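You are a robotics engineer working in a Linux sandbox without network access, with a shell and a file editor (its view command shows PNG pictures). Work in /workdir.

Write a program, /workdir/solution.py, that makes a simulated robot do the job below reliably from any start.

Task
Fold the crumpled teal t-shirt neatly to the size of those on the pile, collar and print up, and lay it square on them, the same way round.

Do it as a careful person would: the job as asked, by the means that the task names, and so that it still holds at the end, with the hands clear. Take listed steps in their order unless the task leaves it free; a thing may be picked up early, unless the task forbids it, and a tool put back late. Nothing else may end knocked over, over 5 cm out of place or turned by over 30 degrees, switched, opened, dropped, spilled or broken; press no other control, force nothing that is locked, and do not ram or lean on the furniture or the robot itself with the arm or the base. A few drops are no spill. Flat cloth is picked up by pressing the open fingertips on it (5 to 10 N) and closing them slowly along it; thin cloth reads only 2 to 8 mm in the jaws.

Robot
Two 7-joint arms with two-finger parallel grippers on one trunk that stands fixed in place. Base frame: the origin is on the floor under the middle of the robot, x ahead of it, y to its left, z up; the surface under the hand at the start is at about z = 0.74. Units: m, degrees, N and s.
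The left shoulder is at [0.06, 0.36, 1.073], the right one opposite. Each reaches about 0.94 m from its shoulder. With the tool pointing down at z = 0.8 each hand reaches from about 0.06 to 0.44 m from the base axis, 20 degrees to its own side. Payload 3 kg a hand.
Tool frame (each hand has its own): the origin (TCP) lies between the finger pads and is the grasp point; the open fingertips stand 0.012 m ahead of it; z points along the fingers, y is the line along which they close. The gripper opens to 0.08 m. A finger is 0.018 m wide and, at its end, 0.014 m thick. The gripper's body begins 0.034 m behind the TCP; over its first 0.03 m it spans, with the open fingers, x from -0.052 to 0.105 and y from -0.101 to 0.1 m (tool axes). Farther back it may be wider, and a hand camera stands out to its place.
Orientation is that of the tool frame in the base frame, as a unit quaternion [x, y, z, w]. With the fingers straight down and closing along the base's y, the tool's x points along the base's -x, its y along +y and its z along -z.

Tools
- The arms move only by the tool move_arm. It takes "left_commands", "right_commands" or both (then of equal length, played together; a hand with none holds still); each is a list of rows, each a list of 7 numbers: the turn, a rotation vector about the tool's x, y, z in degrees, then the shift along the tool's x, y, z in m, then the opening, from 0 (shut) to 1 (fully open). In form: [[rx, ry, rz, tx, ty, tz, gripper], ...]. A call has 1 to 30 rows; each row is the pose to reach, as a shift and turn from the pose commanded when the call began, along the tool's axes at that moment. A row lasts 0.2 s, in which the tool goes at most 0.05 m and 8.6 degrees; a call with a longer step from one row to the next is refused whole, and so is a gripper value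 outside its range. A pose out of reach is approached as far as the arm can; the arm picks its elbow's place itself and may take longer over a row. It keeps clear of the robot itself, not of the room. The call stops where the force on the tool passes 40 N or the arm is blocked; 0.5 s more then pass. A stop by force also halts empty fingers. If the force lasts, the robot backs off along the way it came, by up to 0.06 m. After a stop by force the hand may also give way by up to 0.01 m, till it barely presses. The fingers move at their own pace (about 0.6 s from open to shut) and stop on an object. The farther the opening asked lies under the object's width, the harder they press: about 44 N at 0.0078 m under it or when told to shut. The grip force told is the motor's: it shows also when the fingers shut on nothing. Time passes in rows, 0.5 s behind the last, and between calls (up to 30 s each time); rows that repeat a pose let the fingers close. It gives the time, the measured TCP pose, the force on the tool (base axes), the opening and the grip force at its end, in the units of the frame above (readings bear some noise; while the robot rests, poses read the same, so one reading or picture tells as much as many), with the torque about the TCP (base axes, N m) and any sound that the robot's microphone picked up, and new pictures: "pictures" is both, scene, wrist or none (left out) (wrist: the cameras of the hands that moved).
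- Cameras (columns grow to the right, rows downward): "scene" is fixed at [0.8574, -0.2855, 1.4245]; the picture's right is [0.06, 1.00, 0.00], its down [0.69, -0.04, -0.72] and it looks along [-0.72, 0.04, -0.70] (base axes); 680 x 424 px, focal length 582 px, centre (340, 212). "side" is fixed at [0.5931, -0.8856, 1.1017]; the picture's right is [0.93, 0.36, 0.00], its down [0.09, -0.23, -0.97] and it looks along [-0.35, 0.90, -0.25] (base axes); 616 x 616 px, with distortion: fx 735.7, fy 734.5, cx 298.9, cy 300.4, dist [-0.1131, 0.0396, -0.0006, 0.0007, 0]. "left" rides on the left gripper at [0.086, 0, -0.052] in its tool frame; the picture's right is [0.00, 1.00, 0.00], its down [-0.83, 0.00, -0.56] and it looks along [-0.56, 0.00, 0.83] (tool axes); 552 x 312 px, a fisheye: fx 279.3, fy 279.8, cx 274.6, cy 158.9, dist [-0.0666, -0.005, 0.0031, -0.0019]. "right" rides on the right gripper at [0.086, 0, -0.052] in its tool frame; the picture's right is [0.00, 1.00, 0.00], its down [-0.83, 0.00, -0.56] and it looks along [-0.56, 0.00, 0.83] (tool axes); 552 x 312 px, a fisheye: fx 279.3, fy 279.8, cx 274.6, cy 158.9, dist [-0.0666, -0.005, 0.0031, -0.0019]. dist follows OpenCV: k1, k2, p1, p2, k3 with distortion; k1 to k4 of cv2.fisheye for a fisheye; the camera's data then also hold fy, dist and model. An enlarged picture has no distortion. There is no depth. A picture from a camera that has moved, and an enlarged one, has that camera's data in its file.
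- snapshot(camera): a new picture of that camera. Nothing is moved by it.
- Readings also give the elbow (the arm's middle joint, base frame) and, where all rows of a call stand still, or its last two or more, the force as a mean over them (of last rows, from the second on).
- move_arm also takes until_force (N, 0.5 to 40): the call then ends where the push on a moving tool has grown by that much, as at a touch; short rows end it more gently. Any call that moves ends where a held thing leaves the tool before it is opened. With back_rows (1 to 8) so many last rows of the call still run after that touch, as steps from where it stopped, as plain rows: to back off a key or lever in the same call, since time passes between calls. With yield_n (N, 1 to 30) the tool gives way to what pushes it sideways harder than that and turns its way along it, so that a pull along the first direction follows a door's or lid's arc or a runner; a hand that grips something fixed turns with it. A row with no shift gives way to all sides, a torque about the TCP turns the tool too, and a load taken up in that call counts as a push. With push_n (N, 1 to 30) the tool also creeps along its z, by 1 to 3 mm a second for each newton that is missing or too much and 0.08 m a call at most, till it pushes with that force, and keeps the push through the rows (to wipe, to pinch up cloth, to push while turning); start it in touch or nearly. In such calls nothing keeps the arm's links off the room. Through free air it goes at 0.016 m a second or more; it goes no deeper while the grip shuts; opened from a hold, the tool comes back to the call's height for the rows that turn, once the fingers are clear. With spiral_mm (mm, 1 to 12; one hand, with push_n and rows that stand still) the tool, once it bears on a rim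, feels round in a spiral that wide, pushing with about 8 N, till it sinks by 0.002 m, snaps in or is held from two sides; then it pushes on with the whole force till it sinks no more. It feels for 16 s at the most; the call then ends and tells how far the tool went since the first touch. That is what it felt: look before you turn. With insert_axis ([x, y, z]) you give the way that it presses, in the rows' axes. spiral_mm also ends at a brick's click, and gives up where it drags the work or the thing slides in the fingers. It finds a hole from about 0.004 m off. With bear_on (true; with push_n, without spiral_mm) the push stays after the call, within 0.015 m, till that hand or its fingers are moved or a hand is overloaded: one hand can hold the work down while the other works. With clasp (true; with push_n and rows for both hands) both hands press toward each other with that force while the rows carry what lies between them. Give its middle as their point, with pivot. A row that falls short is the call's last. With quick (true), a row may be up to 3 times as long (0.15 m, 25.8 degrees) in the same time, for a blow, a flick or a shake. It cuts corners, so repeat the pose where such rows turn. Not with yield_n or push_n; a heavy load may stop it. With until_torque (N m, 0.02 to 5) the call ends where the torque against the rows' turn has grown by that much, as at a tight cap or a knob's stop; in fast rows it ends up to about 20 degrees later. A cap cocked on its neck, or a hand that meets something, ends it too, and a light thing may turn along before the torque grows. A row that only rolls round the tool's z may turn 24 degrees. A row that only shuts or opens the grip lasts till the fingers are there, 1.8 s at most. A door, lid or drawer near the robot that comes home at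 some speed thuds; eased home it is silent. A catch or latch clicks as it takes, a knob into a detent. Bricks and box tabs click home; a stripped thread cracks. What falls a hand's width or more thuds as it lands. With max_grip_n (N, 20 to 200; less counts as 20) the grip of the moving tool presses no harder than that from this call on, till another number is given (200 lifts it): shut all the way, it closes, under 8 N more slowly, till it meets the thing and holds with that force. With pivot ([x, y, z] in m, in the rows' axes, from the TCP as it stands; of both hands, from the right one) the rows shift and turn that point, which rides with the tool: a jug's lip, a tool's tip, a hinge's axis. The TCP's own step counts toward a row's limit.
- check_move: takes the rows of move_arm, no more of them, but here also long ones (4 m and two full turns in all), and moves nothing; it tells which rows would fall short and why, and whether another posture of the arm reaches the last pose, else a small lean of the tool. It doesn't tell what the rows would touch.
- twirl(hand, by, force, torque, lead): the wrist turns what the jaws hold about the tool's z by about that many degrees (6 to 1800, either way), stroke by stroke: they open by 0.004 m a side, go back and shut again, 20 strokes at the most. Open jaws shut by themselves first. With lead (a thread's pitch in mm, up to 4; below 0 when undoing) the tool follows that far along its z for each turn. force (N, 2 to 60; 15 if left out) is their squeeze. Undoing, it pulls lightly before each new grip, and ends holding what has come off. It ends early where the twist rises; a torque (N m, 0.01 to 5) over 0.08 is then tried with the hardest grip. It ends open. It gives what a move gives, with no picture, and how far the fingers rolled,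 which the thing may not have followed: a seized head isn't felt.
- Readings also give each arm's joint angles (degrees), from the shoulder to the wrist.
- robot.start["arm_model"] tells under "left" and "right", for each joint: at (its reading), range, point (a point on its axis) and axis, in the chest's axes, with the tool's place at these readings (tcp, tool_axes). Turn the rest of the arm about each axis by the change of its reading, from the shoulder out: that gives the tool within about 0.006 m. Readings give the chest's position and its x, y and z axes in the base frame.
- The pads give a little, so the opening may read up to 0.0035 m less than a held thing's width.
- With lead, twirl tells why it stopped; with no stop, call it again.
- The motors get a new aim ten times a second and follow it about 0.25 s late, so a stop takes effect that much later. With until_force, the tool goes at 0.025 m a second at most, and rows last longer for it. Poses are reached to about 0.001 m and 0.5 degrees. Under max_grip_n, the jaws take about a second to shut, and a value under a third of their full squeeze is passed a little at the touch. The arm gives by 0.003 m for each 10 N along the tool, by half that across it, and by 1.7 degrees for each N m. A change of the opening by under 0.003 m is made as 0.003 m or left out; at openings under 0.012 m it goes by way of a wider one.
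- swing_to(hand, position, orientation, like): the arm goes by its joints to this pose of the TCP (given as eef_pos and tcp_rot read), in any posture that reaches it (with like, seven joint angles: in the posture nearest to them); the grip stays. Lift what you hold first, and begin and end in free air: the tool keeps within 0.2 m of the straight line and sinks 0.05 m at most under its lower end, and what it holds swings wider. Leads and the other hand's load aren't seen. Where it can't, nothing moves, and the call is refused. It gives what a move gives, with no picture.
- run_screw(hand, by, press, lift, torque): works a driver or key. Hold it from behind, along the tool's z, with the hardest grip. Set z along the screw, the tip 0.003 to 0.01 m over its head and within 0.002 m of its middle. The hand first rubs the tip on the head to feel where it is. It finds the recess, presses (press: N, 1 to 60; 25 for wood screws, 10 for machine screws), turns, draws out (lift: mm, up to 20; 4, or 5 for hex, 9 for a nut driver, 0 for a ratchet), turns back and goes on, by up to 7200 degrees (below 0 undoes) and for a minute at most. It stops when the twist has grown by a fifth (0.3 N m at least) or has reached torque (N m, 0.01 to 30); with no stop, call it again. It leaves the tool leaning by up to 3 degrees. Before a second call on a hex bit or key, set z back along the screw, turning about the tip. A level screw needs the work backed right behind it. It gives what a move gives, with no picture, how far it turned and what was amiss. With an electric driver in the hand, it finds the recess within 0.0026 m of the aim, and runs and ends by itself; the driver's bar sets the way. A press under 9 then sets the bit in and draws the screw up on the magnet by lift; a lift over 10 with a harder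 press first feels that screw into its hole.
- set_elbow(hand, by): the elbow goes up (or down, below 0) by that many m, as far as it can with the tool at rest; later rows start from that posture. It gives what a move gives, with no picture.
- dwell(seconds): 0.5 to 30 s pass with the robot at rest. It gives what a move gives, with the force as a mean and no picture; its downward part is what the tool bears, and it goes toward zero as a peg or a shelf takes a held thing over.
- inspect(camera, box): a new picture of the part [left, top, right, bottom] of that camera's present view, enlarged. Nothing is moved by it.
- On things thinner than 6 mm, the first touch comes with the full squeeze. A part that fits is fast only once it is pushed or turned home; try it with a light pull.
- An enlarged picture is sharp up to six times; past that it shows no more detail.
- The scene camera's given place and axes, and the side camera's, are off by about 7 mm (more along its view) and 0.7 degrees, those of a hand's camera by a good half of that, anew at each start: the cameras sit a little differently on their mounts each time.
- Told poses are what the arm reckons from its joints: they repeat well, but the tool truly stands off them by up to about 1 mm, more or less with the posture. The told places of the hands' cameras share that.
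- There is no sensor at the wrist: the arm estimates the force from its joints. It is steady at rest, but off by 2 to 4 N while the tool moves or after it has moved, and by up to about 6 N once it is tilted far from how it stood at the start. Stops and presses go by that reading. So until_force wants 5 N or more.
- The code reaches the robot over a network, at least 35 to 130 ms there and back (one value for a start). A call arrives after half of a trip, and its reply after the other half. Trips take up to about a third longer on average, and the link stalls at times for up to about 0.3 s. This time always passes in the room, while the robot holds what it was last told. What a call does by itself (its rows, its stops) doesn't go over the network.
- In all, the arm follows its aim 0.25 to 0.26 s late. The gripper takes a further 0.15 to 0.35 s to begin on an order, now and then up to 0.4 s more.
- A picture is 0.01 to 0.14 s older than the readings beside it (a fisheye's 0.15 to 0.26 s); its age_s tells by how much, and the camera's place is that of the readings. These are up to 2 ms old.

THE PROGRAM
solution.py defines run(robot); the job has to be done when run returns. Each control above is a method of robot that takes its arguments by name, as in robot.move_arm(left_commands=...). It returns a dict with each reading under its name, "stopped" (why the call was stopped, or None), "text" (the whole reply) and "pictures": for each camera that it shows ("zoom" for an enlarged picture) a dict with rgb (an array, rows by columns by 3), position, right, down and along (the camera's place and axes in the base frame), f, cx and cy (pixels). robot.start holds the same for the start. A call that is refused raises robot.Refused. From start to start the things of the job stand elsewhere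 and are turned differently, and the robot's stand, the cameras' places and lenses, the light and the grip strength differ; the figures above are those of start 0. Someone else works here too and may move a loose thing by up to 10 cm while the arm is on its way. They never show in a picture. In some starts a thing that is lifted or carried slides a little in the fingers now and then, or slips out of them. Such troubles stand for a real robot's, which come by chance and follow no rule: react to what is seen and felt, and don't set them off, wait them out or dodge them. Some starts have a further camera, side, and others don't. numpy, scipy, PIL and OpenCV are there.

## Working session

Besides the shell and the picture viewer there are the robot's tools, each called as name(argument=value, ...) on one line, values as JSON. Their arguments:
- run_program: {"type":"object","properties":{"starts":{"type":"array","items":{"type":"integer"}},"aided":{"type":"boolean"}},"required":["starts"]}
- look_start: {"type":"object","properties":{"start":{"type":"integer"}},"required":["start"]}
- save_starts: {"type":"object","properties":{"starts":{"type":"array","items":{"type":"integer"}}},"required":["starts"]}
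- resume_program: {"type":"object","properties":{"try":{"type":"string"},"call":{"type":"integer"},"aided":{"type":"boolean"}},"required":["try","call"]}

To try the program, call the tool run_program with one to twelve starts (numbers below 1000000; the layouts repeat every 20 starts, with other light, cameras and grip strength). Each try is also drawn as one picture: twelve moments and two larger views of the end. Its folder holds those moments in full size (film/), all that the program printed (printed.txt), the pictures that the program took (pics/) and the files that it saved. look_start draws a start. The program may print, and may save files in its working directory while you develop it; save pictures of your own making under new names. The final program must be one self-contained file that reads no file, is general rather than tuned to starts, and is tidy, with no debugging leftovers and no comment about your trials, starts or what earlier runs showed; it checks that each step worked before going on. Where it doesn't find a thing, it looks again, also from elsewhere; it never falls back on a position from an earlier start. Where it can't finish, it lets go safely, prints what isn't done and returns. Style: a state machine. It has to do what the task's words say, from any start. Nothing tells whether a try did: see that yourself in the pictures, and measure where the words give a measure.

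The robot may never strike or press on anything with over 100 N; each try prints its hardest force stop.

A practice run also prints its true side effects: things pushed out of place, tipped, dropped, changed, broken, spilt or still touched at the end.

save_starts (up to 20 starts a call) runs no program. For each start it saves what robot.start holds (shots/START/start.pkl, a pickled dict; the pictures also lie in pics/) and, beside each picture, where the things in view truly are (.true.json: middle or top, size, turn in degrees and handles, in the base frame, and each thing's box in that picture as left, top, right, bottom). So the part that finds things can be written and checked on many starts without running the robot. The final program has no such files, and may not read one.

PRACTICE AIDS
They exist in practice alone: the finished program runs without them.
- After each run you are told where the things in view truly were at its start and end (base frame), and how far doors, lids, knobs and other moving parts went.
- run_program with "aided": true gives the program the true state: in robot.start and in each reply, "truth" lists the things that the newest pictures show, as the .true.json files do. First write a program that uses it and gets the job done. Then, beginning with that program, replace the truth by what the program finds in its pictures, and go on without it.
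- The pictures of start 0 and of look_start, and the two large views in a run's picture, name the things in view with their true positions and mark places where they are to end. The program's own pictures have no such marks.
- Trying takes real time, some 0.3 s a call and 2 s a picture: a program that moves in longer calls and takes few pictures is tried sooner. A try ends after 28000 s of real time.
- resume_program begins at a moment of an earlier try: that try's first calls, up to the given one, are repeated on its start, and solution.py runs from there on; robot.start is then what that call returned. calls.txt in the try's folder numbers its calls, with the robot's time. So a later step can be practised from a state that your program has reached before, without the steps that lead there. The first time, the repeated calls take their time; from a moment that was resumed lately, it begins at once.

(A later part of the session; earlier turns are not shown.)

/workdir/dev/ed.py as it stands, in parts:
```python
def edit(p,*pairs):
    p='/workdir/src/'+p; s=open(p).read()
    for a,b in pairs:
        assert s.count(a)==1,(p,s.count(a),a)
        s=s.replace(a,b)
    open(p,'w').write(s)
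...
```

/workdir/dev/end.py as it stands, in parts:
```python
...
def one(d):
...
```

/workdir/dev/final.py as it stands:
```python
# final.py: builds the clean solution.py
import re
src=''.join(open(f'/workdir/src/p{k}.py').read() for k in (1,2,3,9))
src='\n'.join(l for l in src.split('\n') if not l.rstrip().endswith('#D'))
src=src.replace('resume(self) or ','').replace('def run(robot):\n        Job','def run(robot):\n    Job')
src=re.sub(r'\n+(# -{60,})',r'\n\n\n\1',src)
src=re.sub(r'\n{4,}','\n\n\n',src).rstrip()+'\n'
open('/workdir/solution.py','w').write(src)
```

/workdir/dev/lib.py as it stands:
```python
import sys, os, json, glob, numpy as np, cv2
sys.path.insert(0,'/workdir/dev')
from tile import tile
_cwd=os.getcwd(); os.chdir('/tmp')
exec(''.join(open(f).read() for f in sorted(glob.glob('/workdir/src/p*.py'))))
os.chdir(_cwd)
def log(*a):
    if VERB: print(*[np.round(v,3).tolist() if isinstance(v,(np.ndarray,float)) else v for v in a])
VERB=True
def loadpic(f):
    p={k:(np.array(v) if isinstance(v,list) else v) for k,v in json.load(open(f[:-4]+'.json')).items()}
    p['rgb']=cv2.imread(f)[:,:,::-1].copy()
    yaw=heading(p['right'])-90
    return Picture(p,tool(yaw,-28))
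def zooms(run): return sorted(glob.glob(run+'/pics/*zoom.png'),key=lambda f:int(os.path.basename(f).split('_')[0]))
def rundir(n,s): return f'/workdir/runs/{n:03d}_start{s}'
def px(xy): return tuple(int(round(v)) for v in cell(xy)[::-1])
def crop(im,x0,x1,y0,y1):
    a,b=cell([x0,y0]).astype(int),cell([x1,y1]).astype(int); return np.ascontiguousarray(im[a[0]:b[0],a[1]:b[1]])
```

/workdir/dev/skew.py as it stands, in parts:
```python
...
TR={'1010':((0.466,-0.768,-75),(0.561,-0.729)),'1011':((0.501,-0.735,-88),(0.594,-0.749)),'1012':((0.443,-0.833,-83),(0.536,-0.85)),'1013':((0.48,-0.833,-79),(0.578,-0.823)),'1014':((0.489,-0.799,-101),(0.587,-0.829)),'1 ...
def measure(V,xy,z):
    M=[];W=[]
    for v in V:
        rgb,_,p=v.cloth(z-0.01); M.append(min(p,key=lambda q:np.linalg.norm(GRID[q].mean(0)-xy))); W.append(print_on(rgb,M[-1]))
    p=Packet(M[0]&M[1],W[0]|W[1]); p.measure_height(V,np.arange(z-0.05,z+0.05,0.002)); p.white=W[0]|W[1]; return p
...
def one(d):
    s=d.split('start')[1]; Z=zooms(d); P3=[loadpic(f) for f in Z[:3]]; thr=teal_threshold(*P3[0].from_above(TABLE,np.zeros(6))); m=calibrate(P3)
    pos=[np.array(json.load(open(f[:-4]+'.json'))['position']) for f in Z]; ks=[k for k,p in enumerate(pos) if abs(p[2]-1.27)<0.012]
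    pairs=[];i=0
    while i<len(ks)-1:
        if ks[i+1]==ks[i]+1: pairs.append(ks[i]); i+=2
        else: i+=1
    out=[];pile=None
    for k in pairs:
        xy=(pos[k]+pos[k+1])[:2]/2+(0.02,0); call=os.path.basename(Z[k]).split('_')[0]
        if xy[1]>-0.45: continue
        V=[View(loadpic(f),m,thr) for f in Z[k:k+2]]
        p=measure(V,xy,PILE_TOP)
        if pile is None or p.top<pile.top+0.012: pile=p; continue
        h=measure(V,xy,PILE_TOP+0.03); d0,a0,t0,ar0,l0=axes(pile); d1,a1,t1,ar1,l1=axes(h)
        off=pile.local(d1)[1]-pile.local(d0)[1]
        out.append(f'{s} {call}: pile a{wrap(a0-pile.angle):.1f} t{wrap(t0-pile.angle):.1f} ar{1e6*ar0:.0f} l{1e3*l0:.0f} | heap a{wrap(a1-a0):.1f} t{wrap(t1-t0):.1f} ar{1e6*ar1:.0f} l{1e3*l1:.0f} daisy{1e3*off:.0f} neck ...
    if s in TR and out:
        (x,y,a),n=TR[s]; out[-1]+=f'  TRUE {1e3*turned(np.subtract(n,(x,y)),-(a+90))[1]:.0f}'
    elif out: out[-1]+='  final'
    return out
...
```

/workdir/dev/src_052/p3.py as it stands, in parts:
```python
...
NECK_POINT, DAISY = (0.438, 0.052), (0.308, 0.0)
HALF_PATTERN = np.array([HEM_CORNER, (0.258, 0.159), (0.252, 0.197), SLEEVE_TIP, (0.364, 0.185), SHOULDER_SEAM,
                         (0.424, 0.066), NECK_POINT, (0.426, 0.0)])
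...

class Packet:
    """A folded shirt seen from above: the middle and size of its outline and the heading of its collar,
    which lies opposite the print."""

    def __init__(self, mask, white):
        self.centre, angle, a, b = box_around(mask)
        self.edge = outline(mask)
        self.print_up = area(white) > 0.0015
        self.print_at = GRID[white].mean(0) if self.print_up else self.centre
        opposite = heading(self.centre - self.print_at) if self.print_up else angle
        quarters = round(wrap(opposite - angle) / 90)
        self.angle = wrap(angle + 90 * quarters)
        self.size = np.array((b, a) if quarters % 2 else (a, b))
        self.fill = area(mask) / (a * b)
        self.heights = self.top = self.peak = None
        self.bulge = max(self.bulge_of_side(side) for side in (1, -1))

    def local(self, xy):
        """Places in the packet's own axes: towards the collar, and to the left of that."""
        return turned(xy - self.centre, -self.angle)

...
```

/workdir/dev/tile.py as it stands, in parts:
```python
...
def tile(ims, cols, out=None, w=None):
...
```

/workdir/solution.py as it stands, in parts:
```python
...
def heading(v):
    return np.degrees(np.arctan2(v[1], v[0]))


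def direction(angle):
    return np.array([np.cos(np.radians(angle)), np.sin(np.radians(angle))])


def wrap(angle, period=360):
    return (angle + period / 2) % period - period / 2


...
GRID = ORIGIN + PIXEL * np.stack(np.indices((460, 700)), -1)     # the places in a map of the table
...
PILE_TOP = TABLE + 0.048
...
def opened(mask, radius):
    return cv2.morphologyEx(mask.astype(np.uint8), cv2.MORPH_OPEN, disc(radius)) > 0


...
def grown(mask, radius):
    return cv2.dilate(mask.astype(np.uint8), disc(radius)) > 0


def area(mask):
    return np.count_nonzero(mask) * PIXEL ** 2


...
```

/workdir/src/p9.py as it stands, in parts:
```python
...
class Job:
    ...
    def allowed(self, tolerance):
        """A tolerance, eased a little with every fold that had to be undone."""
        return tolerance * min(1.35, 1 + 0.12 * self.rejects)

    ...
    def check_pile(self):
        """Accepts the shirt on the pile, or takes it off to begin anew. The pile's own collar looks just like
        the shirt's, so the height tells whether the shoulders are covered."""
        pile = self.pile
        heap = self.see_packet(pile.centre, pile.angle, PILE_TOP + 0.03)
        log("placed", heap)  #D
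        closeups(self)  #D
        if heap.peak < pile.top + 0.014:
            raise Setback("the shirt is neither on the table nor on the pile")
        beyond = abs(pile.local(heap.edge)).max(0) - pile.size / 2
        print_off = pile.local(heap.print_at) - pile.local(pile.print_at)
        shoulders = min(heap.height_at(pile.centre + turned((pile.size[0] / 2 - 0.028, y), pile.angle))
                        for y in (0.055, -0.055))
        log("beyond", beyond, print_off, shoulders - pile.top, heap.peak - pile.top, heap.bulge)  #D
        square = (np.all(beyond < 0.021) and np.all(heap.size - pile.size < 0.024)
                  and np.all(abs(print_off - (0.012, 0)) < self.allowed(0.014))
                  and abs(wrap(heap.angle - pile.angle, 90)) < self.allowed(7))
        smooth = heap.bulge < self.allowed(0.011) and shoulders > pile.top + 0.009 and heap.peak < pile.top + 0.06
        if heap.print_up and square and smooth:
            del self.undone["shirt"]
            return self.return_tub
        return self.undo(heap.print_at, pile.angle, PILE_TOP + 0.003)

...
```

```bash
cd /workdir/dev; rm -rf src_053; cp -r ../src src_053; python3 - <<'EOF'
from ed import edit
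edit('p3.py',
('''class Packet:
    """A folded shirt seen from above''','''def read_print(white):
    """The middle of the daisy and the heading in which the print stands upright, or None if it is not all there."""
    daisy = opened(ndimage.binary_fill_holes(white), 0.018)
    words = white & ~grown(daisy, 0.006)
    if min(area(daisy), area(words)) < 0.001:
        return None
    middle = GRID[daisy].mean(0)
    up = heading(middle - GRID[words].mean(0))
    across_words = heading(np.linalg.eigh(np.cov(GRID[words].T))[1][:, 0])
    return middle, up + wrap(across_words - up, 180) / 2


class Packet:
    """A folded shirt seen from above'''),
('''        self.fill = area(mask) / (a * b)
''','''        self.fill = area(mask) / (a * b)
        daisy, self.print_angle = read_print(white & ~grown(~mask, 0.008)) or (self.print_at, self.angle)
        self.collar_at = daisy + (HALF_PATTERN[-1, 0] - DAISY[0]) * direction(self.print_angle)
'''))
edit('p9.py',
('''        print_off = pile.local(heap.print_at) - pile.local(pile.print_at)
''','''        print_off = pile.local(heap.print_at) - pile.local(pile.print_at)
        collar_off = pile.local(heap.collar_at) - pile.local(pile.collar_at)
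'''),
('''                  and abs(wrap(heap.angle - pile.angle, 90)) < self.allowed(7))
''','''                  and abs(wrap(heap.angle - pile.angle, 90)) < self.allowed(7)
                  and abs(wrap(heap.print_angle - pile.print_angle)) < self.allowed(7)
                  and abs(collar_off[1]) < self.allowed(0.02))
'''))
EOF
python3 final.py; diff final_053.py ../solution.py
python3 - <<'EOF'
s=open('/workdir/dev/skew.py').read()
a=s.index("        h=measure(V,xy,PILE_TOP+0.03)"); b=s.index("    if s in TR")
s=s[:a]+"        h=measure(V,xy,PILE_TOP+0.03); out.append(f'{s} {call}: pile {wrap(pile.print_angle-pile.angle):.1f} turn {wrap(h.print_angle-pile.print_angle):.1f} collar {1e3*(pile.local(h.collar_at)-pile.local(pile.collar_at))[1]:.0f}')\n"+s[b:]
open('/workdir/dev/skew2.py','w').write(s)
EOF
time python3 skew2.py 53 52 51
```

```text
696a697,708
> def read_print(white):
>     """The middle of the daisy and the heading in which the print stands upright, or None if it is not all there."""
>     daisy = opened(ndimage.binary_fill_holes(white), 0.018)
>     words = white & ~grown(daisy, 0.006)
>     if min(area(daisy), area(words)) < 0.001:
>         return None
>     middle = GRID[daisy].mean(0)
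>     up = heading(middle - GRID[words].mean(0))
>     across_words = heading(np.linalg.eigh(np.cov(GRID[words].T))[1][:, 0])
>     return middle, up + wrap(across_words - up, 180) / 2
> 
> 
710a723,724
>         daisy, self.print_angle = read_print(white & ~grown(~mask, 0.008)) or (self.print_at, self.angle)
>         self.collar_at = daisy + (HALF_PATTERN[-1, 0] - DAISY[0]) * direction(self.print_angle)
1169a1184
>         collar_off = pile.local(heap.collar_at) - pile.local(pile.collar_at)
1174c1189,1191
<                   and abs(wrap(heap.angle - pile.angle, 90)) < self.allowed(7))
---
>                   and abs(wrap(heap.angle - pile.angle, 90)) < self.allowed(7)
>                   and abs(wrap(heap.print_angle - pile.print_angle)) < self.allowed(7)
>                   and abs(collar_off[1]) < self.allowed(0.02))
1010 573: pile -0.6 turn 3.3 collar 12  TRUE 13
1011 236: pile 0.4 turn -2.2 collar -4
1011 882: pile 0.6 turn -4.5 collar -32
1011 1583: pile 0.5 turn -5.7 collar -25  TRUE -17
1012 256: pile -0.4 turn -13.1 collar -32  TRUE -28
1013 257: pile -0.1 turn -0.8 collar -7  TRUE -9
1014 637: pile -0.8 turn -2.0 collar -16
1014 1160: pile -0.8 turn -6.7 collar -17  TRUE -11
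1015 458: pile 0.4 turn 2.2 collar 9
1015 676: pile 0.3 turn -1.0 collar -8  TRUE -9
1016 274: pile 1.4 turn -2.6 collar -12  TRUE -9
1017 248: pile 0.7 turn -4.7 collar -22
1017 512: pile -0.4 turn -3.6 collar -8  TRUE -1
1018 277: pile -0.5 turn -2.9 collar -18
1018 492: pile -1.9 turn 1.4 collar -7  TRUE -0
1019 261: pile -1.1 turn 0.1 collar -2  TRUE 10
1000 629: pile 0.9 turn 3.6 collar 17
1000 851: pile 1.7 turn -2.7 collar -1  final
1001 542: pile -0.5 turn -1.1 collar -2  final
1002 298: pile -0.2 turn -5.0 collar -23  final
1003 1113: pile 0.4 turn -1.9 collar -15  final
1004 733: pile 0.5 turn 8.6 collar 25
1004 1238: pile 0.5 turn -3.1 collar -10  final
1005 256: pile 0.9 turn -3.1 collar -6  final
1006 872: pile -1.1 turn 0.7 collar 5  final
1007 841: pile -1.4 turn -2.1 collar -24
1007 1192: pile -0.3 turn -0.4 collar -1  final
1008 574: pile 0.1 turn 2.8 collar 22  final
1009 632: pile 0.5 turn 2.1 collar 7  final
80 235: pile -0.1 turn -3.3 collar -8  final
83 194: pile 1.6 turn -7.0 collar -26  final
85 238: pile -0.2 turn -6.0 collar -14  final
86 560: pile -0.8 turn -0.1 collar -9  final
87 612: pile 0.5 turn -0.9 collar -12  final
89 214: pile -0.9 turn 1.8 collar 10
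89 745: pile -1.0 turn 8.8 collar 39
89 941: pile -0.9 turn 2.6 collar -5  final
91 420: pile 0.3 turn 0.1 collar -6  final
92 286: pile 0.2 turn -5.3 collar -20  final
94 255: pile 1.0 turn -5.8 collar -18  final
96 424: pile -0.5 turn -3.3 collar 2
96 600: pile 0.9 turn -8.0 collar -21  final
98 518: pile -0.7 turn -1.2 collar -11  final
99 277: pile 0.4 turn 6.0 collar 29  final
real	0m36.251s
user	1m4.669s
sys	0m4.514s
```

```bash
cd /workdir; cp solution.py dev/final_054.py; rm -rf dev/src_054 __pycache__; cp -r src dev/src_054; python3 -B -c "
import solution; print('ok', solution.run)"; awk 'length>120' solution.py | wc -l
```

```text
ok <function run at 0x7ff5e24b40e0>
0
```

run_program(starts=[1025,1026,1027,1028,1029,1030,1031,1032,1033,1034])

```text
start 1025: the program ran to its end; ended at 1262 s after 661 calls; force stops 0; side effects: none; picture: runs/054_start1025/film.png
truly, at the start (base frame, m): teal t-shirt middle [0.497, -0.409, 0.772], its own corners (two of the hem, then the upper outer ends) [[0.576, -0.404, 0.741], [0.504, -0.413, 0.741], [0.448, -0.311, 0.741], [0.552, -0.486, 0.741]], the middle of its top edge [0.413, -0.387, 0.745], 20% lying open; washing tub middle [0.712, -0.056, 0.775], turned 11.0 degrees
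truly, at the end (base frame, m): teal t-shirt middle [0.533, -0.809, 0.803], its own corners (two of the hem, then the upper outer ends) [[0.604, -0.778, 0.797], [0.597, -0.831, 0.806], [0.576, -0.778, 0.803], [0.541, -0.746, 0.796]], the middle of its top edge [0.651, -0.812, 0.789], 29% lying open; washing tub middle [0.713, -0.054, 0.775], turned 11.0 degrees
Setback in fold_half: the fingers took too little
Done.

start 1026: the program ran to its end; ended at 859 s after 449 calls; force stops 0; side effects: none; picture: runs/054_start1026/film.png
truly, at the start (base frame, m): teal t-shirt middle [0.547, -0.409, 0.772], its own corners (two of the hem, then the upper outer ends) [[0.626, -0.404, 0.741], [0.554, -0.413, 0.741], [0.498, -0.311, 0.741], [0.602, -0.486, 0.741]], the middle of its top edge [0.463, -0.387, 0.745], 20% lying open; washing tub middle [0.744, -0.051, 0.775], turned -9.0 degrees
truly, at the end (base frame, m): teal t-shirt middle [0.581, -0.815, 0.801], its own corners (two of the hem, then the upper outer ends) [[0.644, -0.8, 0.796], [0.62, -0.853, 0.805], [0.623, -0.788, 0.804], [0.589, -0.731, 0.795]], the middle of its top edge [0.702, -0.825, 0.789], 30% lying open; washing tub middle [0.751, -0.05, 0.775], turned -10.0 degrees
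Done.

start 1027: the program ran to its end; ended at 443 s after 215 calls; force stops 0; side effects: none; picture: runs/054_start1027/film.png
truly, at the start (base frame, m): teal t-shirt middle [0.497, -0.309, 0.772], its own corners (two of the hem, then the upper outer ends) [[0.576, -0.304, 0.741], [0.504, -0.313, 0.741], [0.448, -0.211, 0.741], [0.552, -0.386, 0.741]], the middle of its top edge [0.413, -0.287, 0.745], 20% lying open; washing tub middle [0.652, 0.052, 0.775], turned -9.0 degrees; folded t-shirt middle [0.518, -0.696, 0.777], turned -80.0 degrees; folded t-shirt middle [0.529, -0.685, 0.756], turned -83.0 degrees; pile board middle [0.523, -0.691, 0.743], turned -82.0 degrees
truly, at the end (base frame, m): teal t-shirt middle [0.504, -0.696, 0.803], its own corners (two of the hem, then the upper outer ends) [[0.574, -0.662, 0.796], [0.579, -0.707, 0.797], [0.51, -0.729, 0.798], [0.495, -0.618, 0.797]], the middle of its top edge [0.614, -0.686, 0.789], 28% lying open; washing tub middle [0.658, 0.053, 0.775], turned -10.0 degrees
Done.

start 1028: the program ran to its end; ended at 3663 s after 1778 calls; force stops 0; side effects: none; picture: runs/054_start1028/film.png
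truly, at the start (base frame, m): teal t-shirt middle [0.453, -0.291, 0.772], its own corners (two of the hem, then the upper outer ends) [[0.374, -0.295, 0.741], [0.446, -0.286, 0.741], [0.503, -0.389, 0.741], [0.398, -0.214, 0.741]], the middle of its top edge [0.537, -0.313, 0.745], 20% lying open; washing tub middle [0.613, 0.027, 0.775], turned -6.0 degrees; folded t-shirt middle [0.477, -0.704, 0.777], turned -58.0 degrees; folded t-shirt middle [0.483, -0.699, 0.756], turned -61.0 degrees; pile board middle [0.479, -0.698, 0.743], turned -60.0 degrees
truly, at the end (base frame, m): teal t-shirt middle [0.456, -0.706, 0.803], its own corners (two of the hem, then the upper outer ends) [[0.464, -0.644, 0.803], [0.538, -0.717, 0.799], [0.499, -0.746, 0.804], [0.413, -0.625, 0.793]], the middle of its top edge [0.554, -0.648, 0.789], 28% lying open; washing tub middle [0.616, 0.028, 0.775], turned -6.0 degrees
Setback in lay: the fingers took too little
Setback in lay: the fingers took too little
Setback in lay: the fingers took too little
Setback in lay: the fingers took too little
Done.

start 1029: the program ran to its end; ended at 569 s after 282 calls; force stops 0; side effects: none; picture: runs/054_start1029/film.png
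truly, at the start (base frame, m): teal t-shirt middle [0.447, -0.309, 0.772], its own corners (two of the hem, then the upper outer ends) [[0.526, -0.304, 0.741], [0.454, -0.313, 0.741], [0.398, -0.211, 0.741], [0.502, -0.386, 0.741]], the middle of its top edge [0.363, -0.287, 0.745], 20% lying open; washing tub middle [0.616, 0.018, 0.775], turned 17.0 degrees; folded t-shirt middle [0.502, -0.736, 0.777], turned -67.0 degrees; folded t-shirt middle [0.509, -0.729, 0.756], turned -69.0 degrees; pile board middle [0.505, -0.73, 0.743], turned -68.0 degrees
truly, at the end (base frame, m): teal t-shirt middle [0.488, -0.742, 0.803], its own corners (two of the hem, then the upper outer ends) [[0.539, -0.672, 0.793], [0.564, -0.762, 0.803], [0.505, -0.769, 0.8], [0.472, -0.684, 0.796]], the middle of its top edge [0.595, -0.694, 0.789], 28% lying open; washing tub middle [0.618, 0.02, 0.775], turned 17.0 degrees
Done.

start 1030: the program ran to its end; ended at 1132 s after 586 calls; force stops 0; side effects: none; picture: runs/054_start1030/film.png
truly, at the start (base frame, m): teal t-shirt middle [0.447, -0.359, 0.772], its own corners (two of the hem, then the upper outer ends) [[0.526, -0.354, 0.741], [0.454, -0.363, 0.741], [0.398, -0.261, 0.741], [0.502, -0.436, 0.741]], the middle of its top edge [0.363, -0.337, 0.745], 20% lying open; washing tub middle [0.579, 0.005, 0.775], turned 4.0 degrees; folded t-shirt middle [0.466, -0.768, 0.777], turned -75.0 degrees; folded t-shirt middle [0.475, -0.755, 0.756], turned -78.0 degrees; pile board middle [0.47, -0.762, 0.743], turned -76.0 degrees
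truly, at the end (base frame, m): teal t-shirt middle [0.447, -0.77, 0.801], its own corners (two of the hem, then the upper outer ends) [[0.514, -0.732, 0.801], [0.503, -0.797, 0.794], [0.475, -0.722, 0.815], [0.437, -0.696, 0.8]], the middle of its top edge [0.56, -0.738, 0.789], 28% lying open; washing tub middle [0.58, 0.003, 0.775], turned 4.0 degrees
Done.

start 1031: the program ran to its end; ended at 1997 s after 1024 calls; force stops 0; side effects: none; picture: runs/054_start1031/film.png
truly, at the start (base frame, m): teal t-shirt middle [0.447, -0.309, 0.772], its own corners (two of the hem, then the upper outer ends) [[0.526, -0.304, 0.741], [0.454, -0.313, 0.741], [0.398, -0.211, 0.741], [0.502, -0.386, 0.741]], the middle of its top edge [0.363, -0.287, 0.745], 20% lying open; folded t-shirt middle [0.501, -0.735, 0.777], turned -88.0 degrees; folded t-shirt middle [0.511, -0.73, 0.756], turned -90.0 degrees; pile board middle [0.506, -0.731, 0.743], turned -89.0 degrees; washing tub middle [0.674, 0.038, 0.775], turned 4.0 degrees
truly, at the end (base frame, m): teal t-shirt middle [0.482, -0.732, 0.804], its own corners (two of the hem, then the upper outer ends) [[0.529, -0.676, 0.808], [0.502, -0.806, 0.821], [0.468, -0.787, 0.796], [0.514, -0.687, 0.813]], the middle of its top edge [0.587, -0.742, 0.789], 25% lying open; washing tub middle [0.677, 0.038, 0.775], turned 4.0 degrees
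Setback in tow: the fingers took too little
Setback in tow: the fingers took too little
Done.

start 1032: the program ran to its end; ended at 534 s after 254 calls; force stops 0; side effects: none; picture: runs/054_start1032/film.png
truly, at the start (base frame, m): teal t-shirt middle [0.503, -0.391, 0.772], its own corners (two of the hem, then the upper outer ends) [[0.424, -0.395, 0.741], [0.496, -0.386, 0.741], [0.553, -0.489, 0.741], [0.448, -0.314, 0.741]], the middle of its top edge [0.587, -0.413, 0.745], 20% lying open; washing tub middle [0.651, -0.058, 0.775], turned -6.0 degrees; folded t-shirt middle [0.443, -0.833, 0.777], turned -83.0 degrees
truly, at the end (base frame, m): teal t-shirt middle [0.433, -0.83, 0.805], its own corners (two of the hem, then the upper outer ends) [[0.504, -0.802, 0.799], [0.5, -0.85, 0.808], [0.457, -0.782, 0.818], [0.462, -0.78, 0.802]], the middle of its top edge [0.541, -0.833, 0.789], 26% lying open; washing tub middle [0.656, -0.054, 0.775], turned -6.0 degrees
Done.

start 1033: the program ran to its end; ended at 889 s after 465 calls; force stops 0; side effects: none; picture: runs/054_start1033/film.png
truly, at the start (base frame, m): teal t-shirt middle [0.453, -0.391, 0.772], its own corners (two of the hem, then the upper outer ends) [[0.374, -0.395, 0.741], [0.446, -0.386, 0.741], [0.503, -0.489, 0.741], [0.398, -0.314, 0.741]], the middle of its top edge [0.537, -0.413, 0.745], 20% lying open; washing tub middle [0.668, -0.054, 0.775], turned 8.0 degrees
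truly, at the end (base frame, m): teal t-shirt middle [0.463, -0.826, 0.802], its own corners (two of the hem, then the upper outer ends) [[0.529, -0.792, 0.799], [0.528, -0.851, 0.805], [0.473, -0.899, 0.81], [0.442, -0.738, 0.797]], the middle of its top edge [0.581, -0.798, 0.789], 29% lying open; washing tub middle [0.67, -0.052, 0.775], turned 8.0 degrees
Done.

start 1034: the program ran to its end; ended at 1098 s after 536 calls; force stops 0; side effects: none; picture: runs/054_start1034/film.png
truly, at the start (base frame, m): teal t-shirt middle [0.453, -0.391, 0.772], its own corners (two of the hem, then the upper outer ends) [[0.374, -0.395, 0.741], [0.446, -0.386, 0.741], [0.503, -0.489, 0.741], [0.398, -0.314, 0.741]], the middle of its top edge [0.537, -0.413, 0.745], 20% lying open; washing tub middle [0.622, -0.07, 0.775], turned -12.0 degrees; folded t-shirt middle [0.489, -0.799, 0.777], turned -101.0 degrees
truly, at the end (base frame, m): teal t-shirt middle [0.473, -0.794, 0.802], its own corners (two of the hem, then the upper outer ends) [[0.544, -0.79, 0.798], [0.523, -0.818, 0.801], [0.448, -0.844, 0.807], [0.519, -0.734, 0.797]], the middle of its top edge [0.593, -0.823, 0.789], 30% lying open; washing tub middle [0.626, -0.069, 0.775], turned -12.0 degrees
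Setback in assess: swing_to was refused: it found no way there; nothing moved
Done.
```

```bash
cd /workdir; cmp solution.py dev/final_054.py && cmp solution.py runs/054_start1025/solution.py && echo same; cd dev; python3 end.py 54 330 4; python3 skew2.py 54
```

```text
same
1025
  packet 243 0.234x0.175 fill0.932 py-5 b2 up1
  HEAP 264 0.222x0.188 beyond[10.  6.] po[ 11. -13.] ang-0.9 b5 sh16 pk46
  packet 419 0.222x0.194 fill0.891 py-5 b6 up1
  HEAP 439 0.212x0.206 beyond[ 4. 14.] po[  2. -13.] ang1.9 b7 sh16 pk44
  packet 682 0.238x0.181 fill0.920 py0 b3 up1
  HEAP 702 0.228x0.188 beyond[16.  8.] po[  5. -10.] ang2.3 b4 sh17 pk46
1026
  packet 192 0.227x0.196 fill0.866 py-4 b16 up1
  packet 461 0.231x0.183 fill0.904 py2 b7 up1
  HEAP 482 0.220x0.198 beyond[ 4. 14.] po[12. -6.] ang0.0 b7 sh20 pk40
1027
  packet 214 0.220x0.174 fill0.953 py2 b2 up1
  HEAP 234 0.216x0.186 beyond[ 4. 11.] po[11. -5.] ang3.0 b5 sh18 pk46
1028
  packet 331 0.224x0.186 fill0.926 py2 b4 up1
  HEAP 351 0.218x0.192 beyond[13.  9.] po[-4. -6.] ang2.1 b4 sh14 pk46
  packet 502 0.234x0.189 fill0.867 py-3 b11 up1
  packet 851 0.248x0.196 fill0.854 py7 b17 up1
  packet 1199 0.237x0.204 fill0.860 py0 b19 up1
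  packet 1544 0.233x0.180 fill0.901 py2 b4 up1
  HEAP 1562 0.219x0.186 beyond[4. 3.] po[ 16. -14.] ang-2.9 b5 sh22 pk42
  packet 1820 0.228x0.181 fill0.922 py3 b3 up1
  HEAP 1840 0.221x0.190 beyond[10. 14.] po[ 7. -3.] ang2.6 b6 sh16 pk42
1029
  packet 288 0.230x0.183 fill0.912 py8 b6 up1
  HEAP 307 0.223x0.188 beyond[8. 6.] po[18. -4.] ang4.9 b6 sh20 pk40
1030
  packet 214 0.236x0.184 fill0.916 py11 b3 up1
  packet 383 0.250x0.199 fill0.816 py-0 b17 up1
  packet 604 0.227x0.177 fill0.920 py2 b2 up1
  HEAP 624 0.222x0.183 beyond[9. 6.] po[ 8. -4.] ang1.7 b4 sh16 pk40
1031
  packet 193 0.225x0.201 fill0.894 py6 b3 up1
  packet 478 0.234x0.204 fill0.834 py1 b20 up1
  packet 771 0.240x0.185 fill0.892 py5 b9 up1
  packet 796 0.235x0.180 fill0.911 py5 b7 up1
  packet 821 0.236x0.176 fill0.915 py3 b6 up1
  HEAP 839 0.216x0.232 beyond[ 7. 55.] po[16. 10.] ang-2.4 b29 sh16 pk44
  packet 1056 0.212x0.179 fill0.914 py0 b4 up1
  HEAP 1074 0.214x0.182 beyond[3. 8.] po[ 6. -6.] ang2.6 b4 sh12 pk48
1032
  packet 257 0.225x0.169 fill0.922 py-1 b2 up1
  HEAP 277 0.214x0.175 beyond[2. 2.] po[16. -9.] ang1.2 b4 sh24 pk46
1033
  packet 237 0.237x0.181 fill0.917 py4 b3 up1
  HEAP 257 0.231x0.192 beyond[13. 17.] po[16. 15.] ang-0.5 b12 sh22 pk40
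  packet 480 0.234x0.178 fill0.921 py6 b2 up1
  HEAP 499 0.230x0.189 beyond[ 8. 11.] po[12. 14.] ang-1.8 b9 sh24 pk44
1034
  packet 281 0.220x0.171 fill0.942 py-5 b3 up1
  HEAP 301 0.215x0.185 beyond[3. 5.] po[ 11. -10.] ang-2.8 b3 sh22 pk42
  packet 556 0.236x0.182 fill0.935 py5 b3 up1
  HEAP 575 0.231x0.191 beyond[13. 12.] po[11. -2.] ang-3.0 b3 sh16 pk42
1025 264: pile 0.9 turn -3.6 collar -21
1025 439: pile 1.0 turn -2.3 collar -18
1025 702: pile -0.1 turn 0.3 collar -11  final
1026 482: pile -1.4 turn -1.4 collar -9  final
1027 234: pile -0.7 turn -2.8 collar -12  final
1028 351: pile 0.3 turn -2.2 collar -13
1028 1562: pile 0.3 turn -6.2 collar -31
1028 1840: pile 1.1 turn -1.9 collar -7  final
1029 307: pile -0.5 turn 2.8 collar 3  final
1030 624: pile -0.4 turn 2.3 collar 1  final
1031 839: pile 0.3 turn -2.4 collar 7
1031 1074: pile -0.4 turn -2.0 collar -10  final
1032 277: pile -0.2 turn -2.0 collar -13  final
1033 257: pile 0.0 turn -2.4 collar 9
1033 499: pile -0.1 turn -1.3 collar 11  final
1034 301: pile 0.0 turn -6.7 collar -25
1034 575: pile -1.1 turn -5.4 collar -15  final
```

View /workdir/dev/t.png

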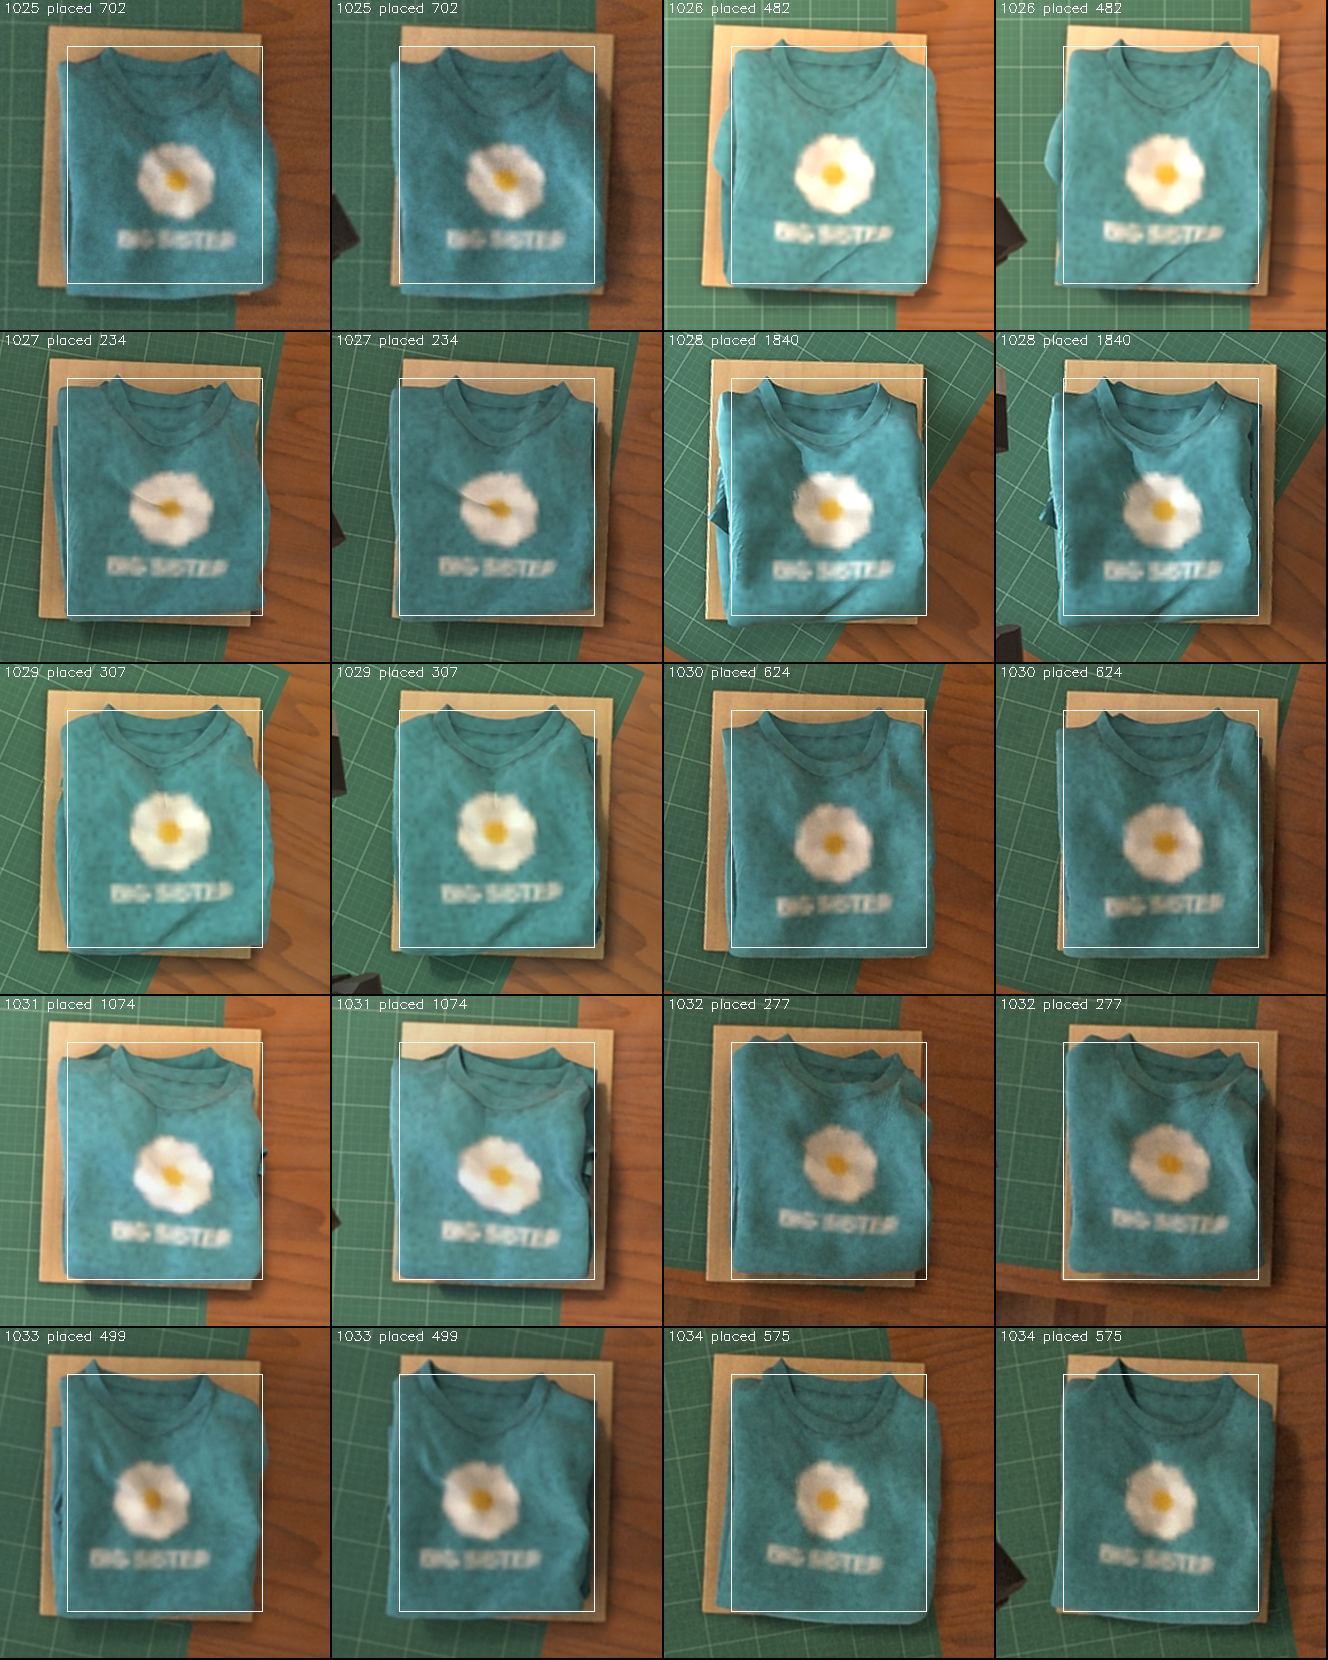

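```bash
cd /workdir/dev; cat > close.py <<'EOF'
import end
from end import *
end.w=600
ims=[]
for s in (1026,1028,1031):
    _,out,last,_=end.one(rundir(54,s))
    for im in last:
        for k in range(0,600,20): cv2.line(im,(k,592),(k,599),(255,255,255),1)
        ims.append(im)
tile(ims[0::2]+ims[1::2],3,'/workdir/dev/t.png')
EOF
python3 close.py; cd /workdir; rm -rf __pycache__; grep -nE "open\(|pickle|truth|imwrite|start[0-9]|trial|debug" solution.py; grep -c . solution.py; grep -il "stopped\|force" runs/054_*/calls.txt | head -3
```

```text
1019
```

View /workdir/dev/t.png

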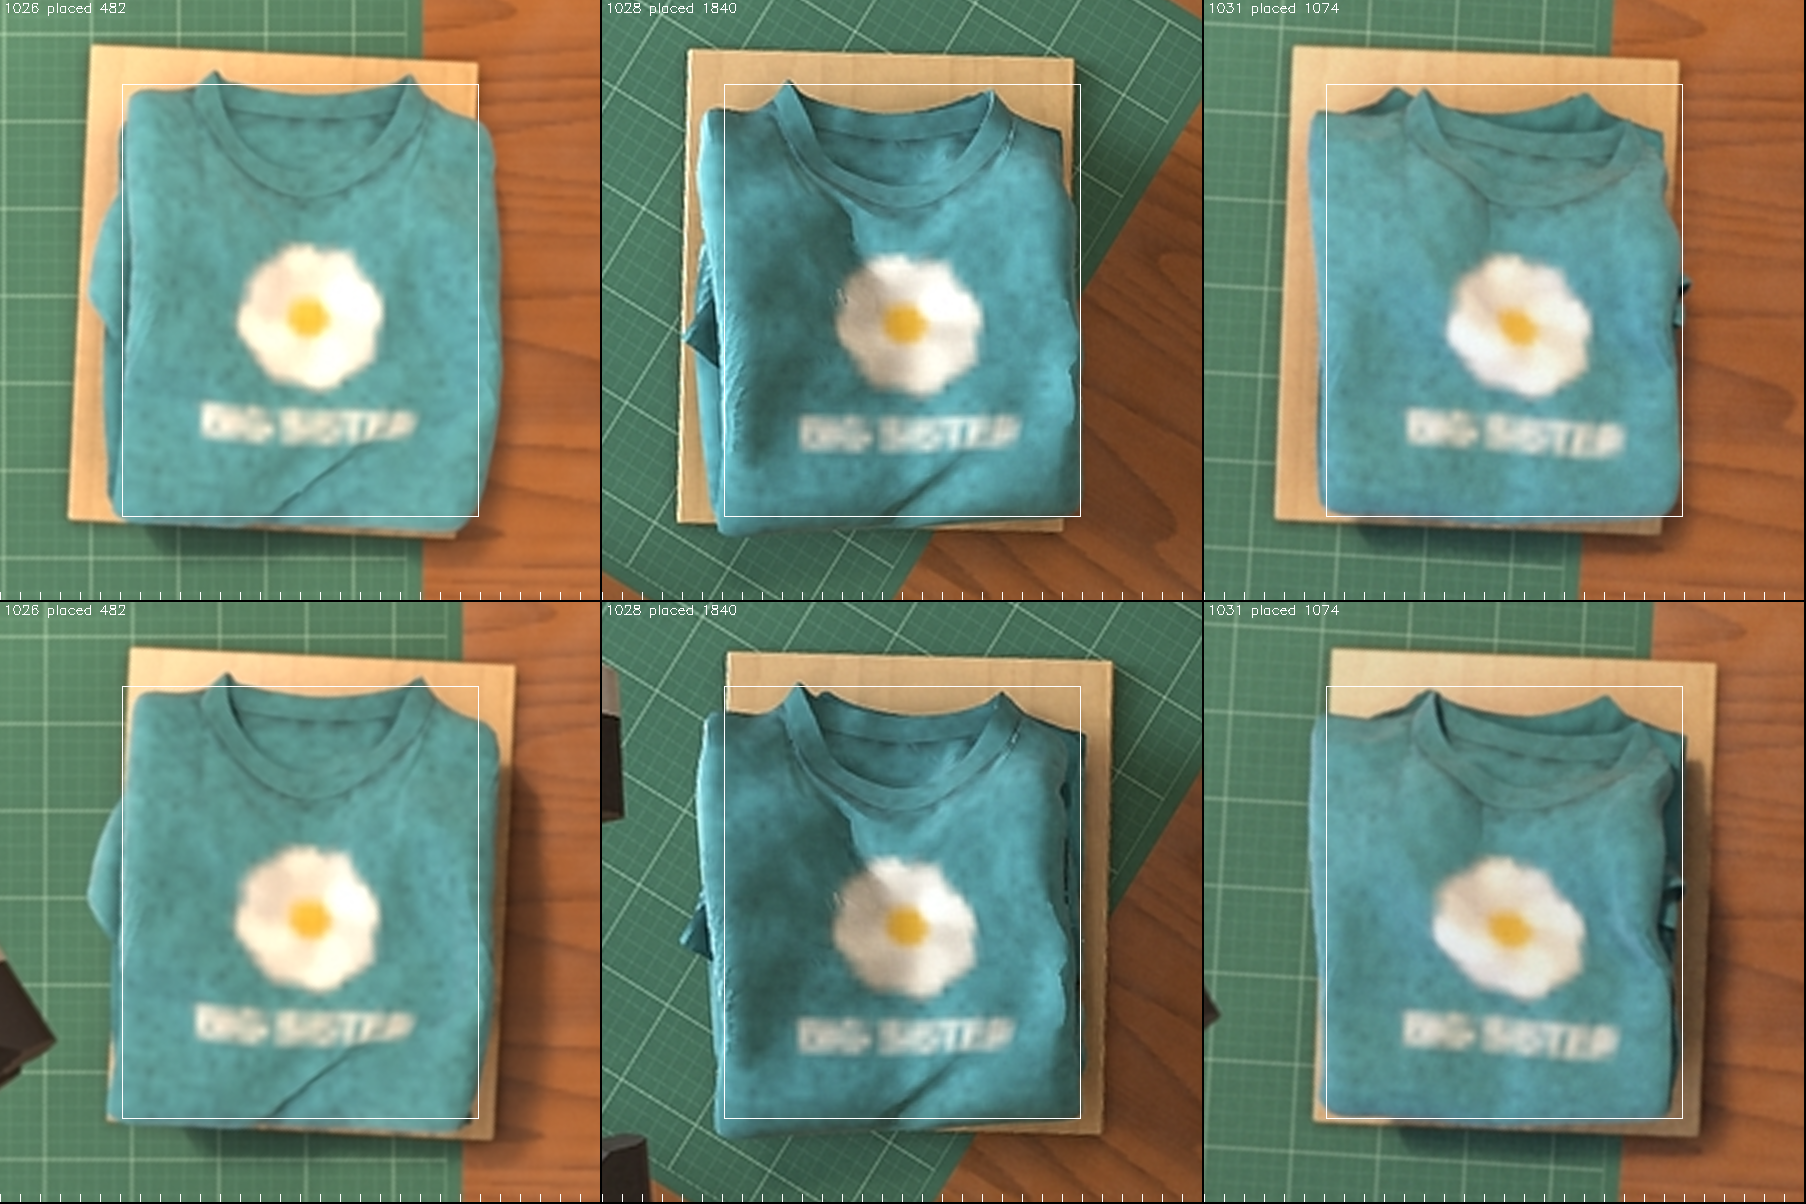

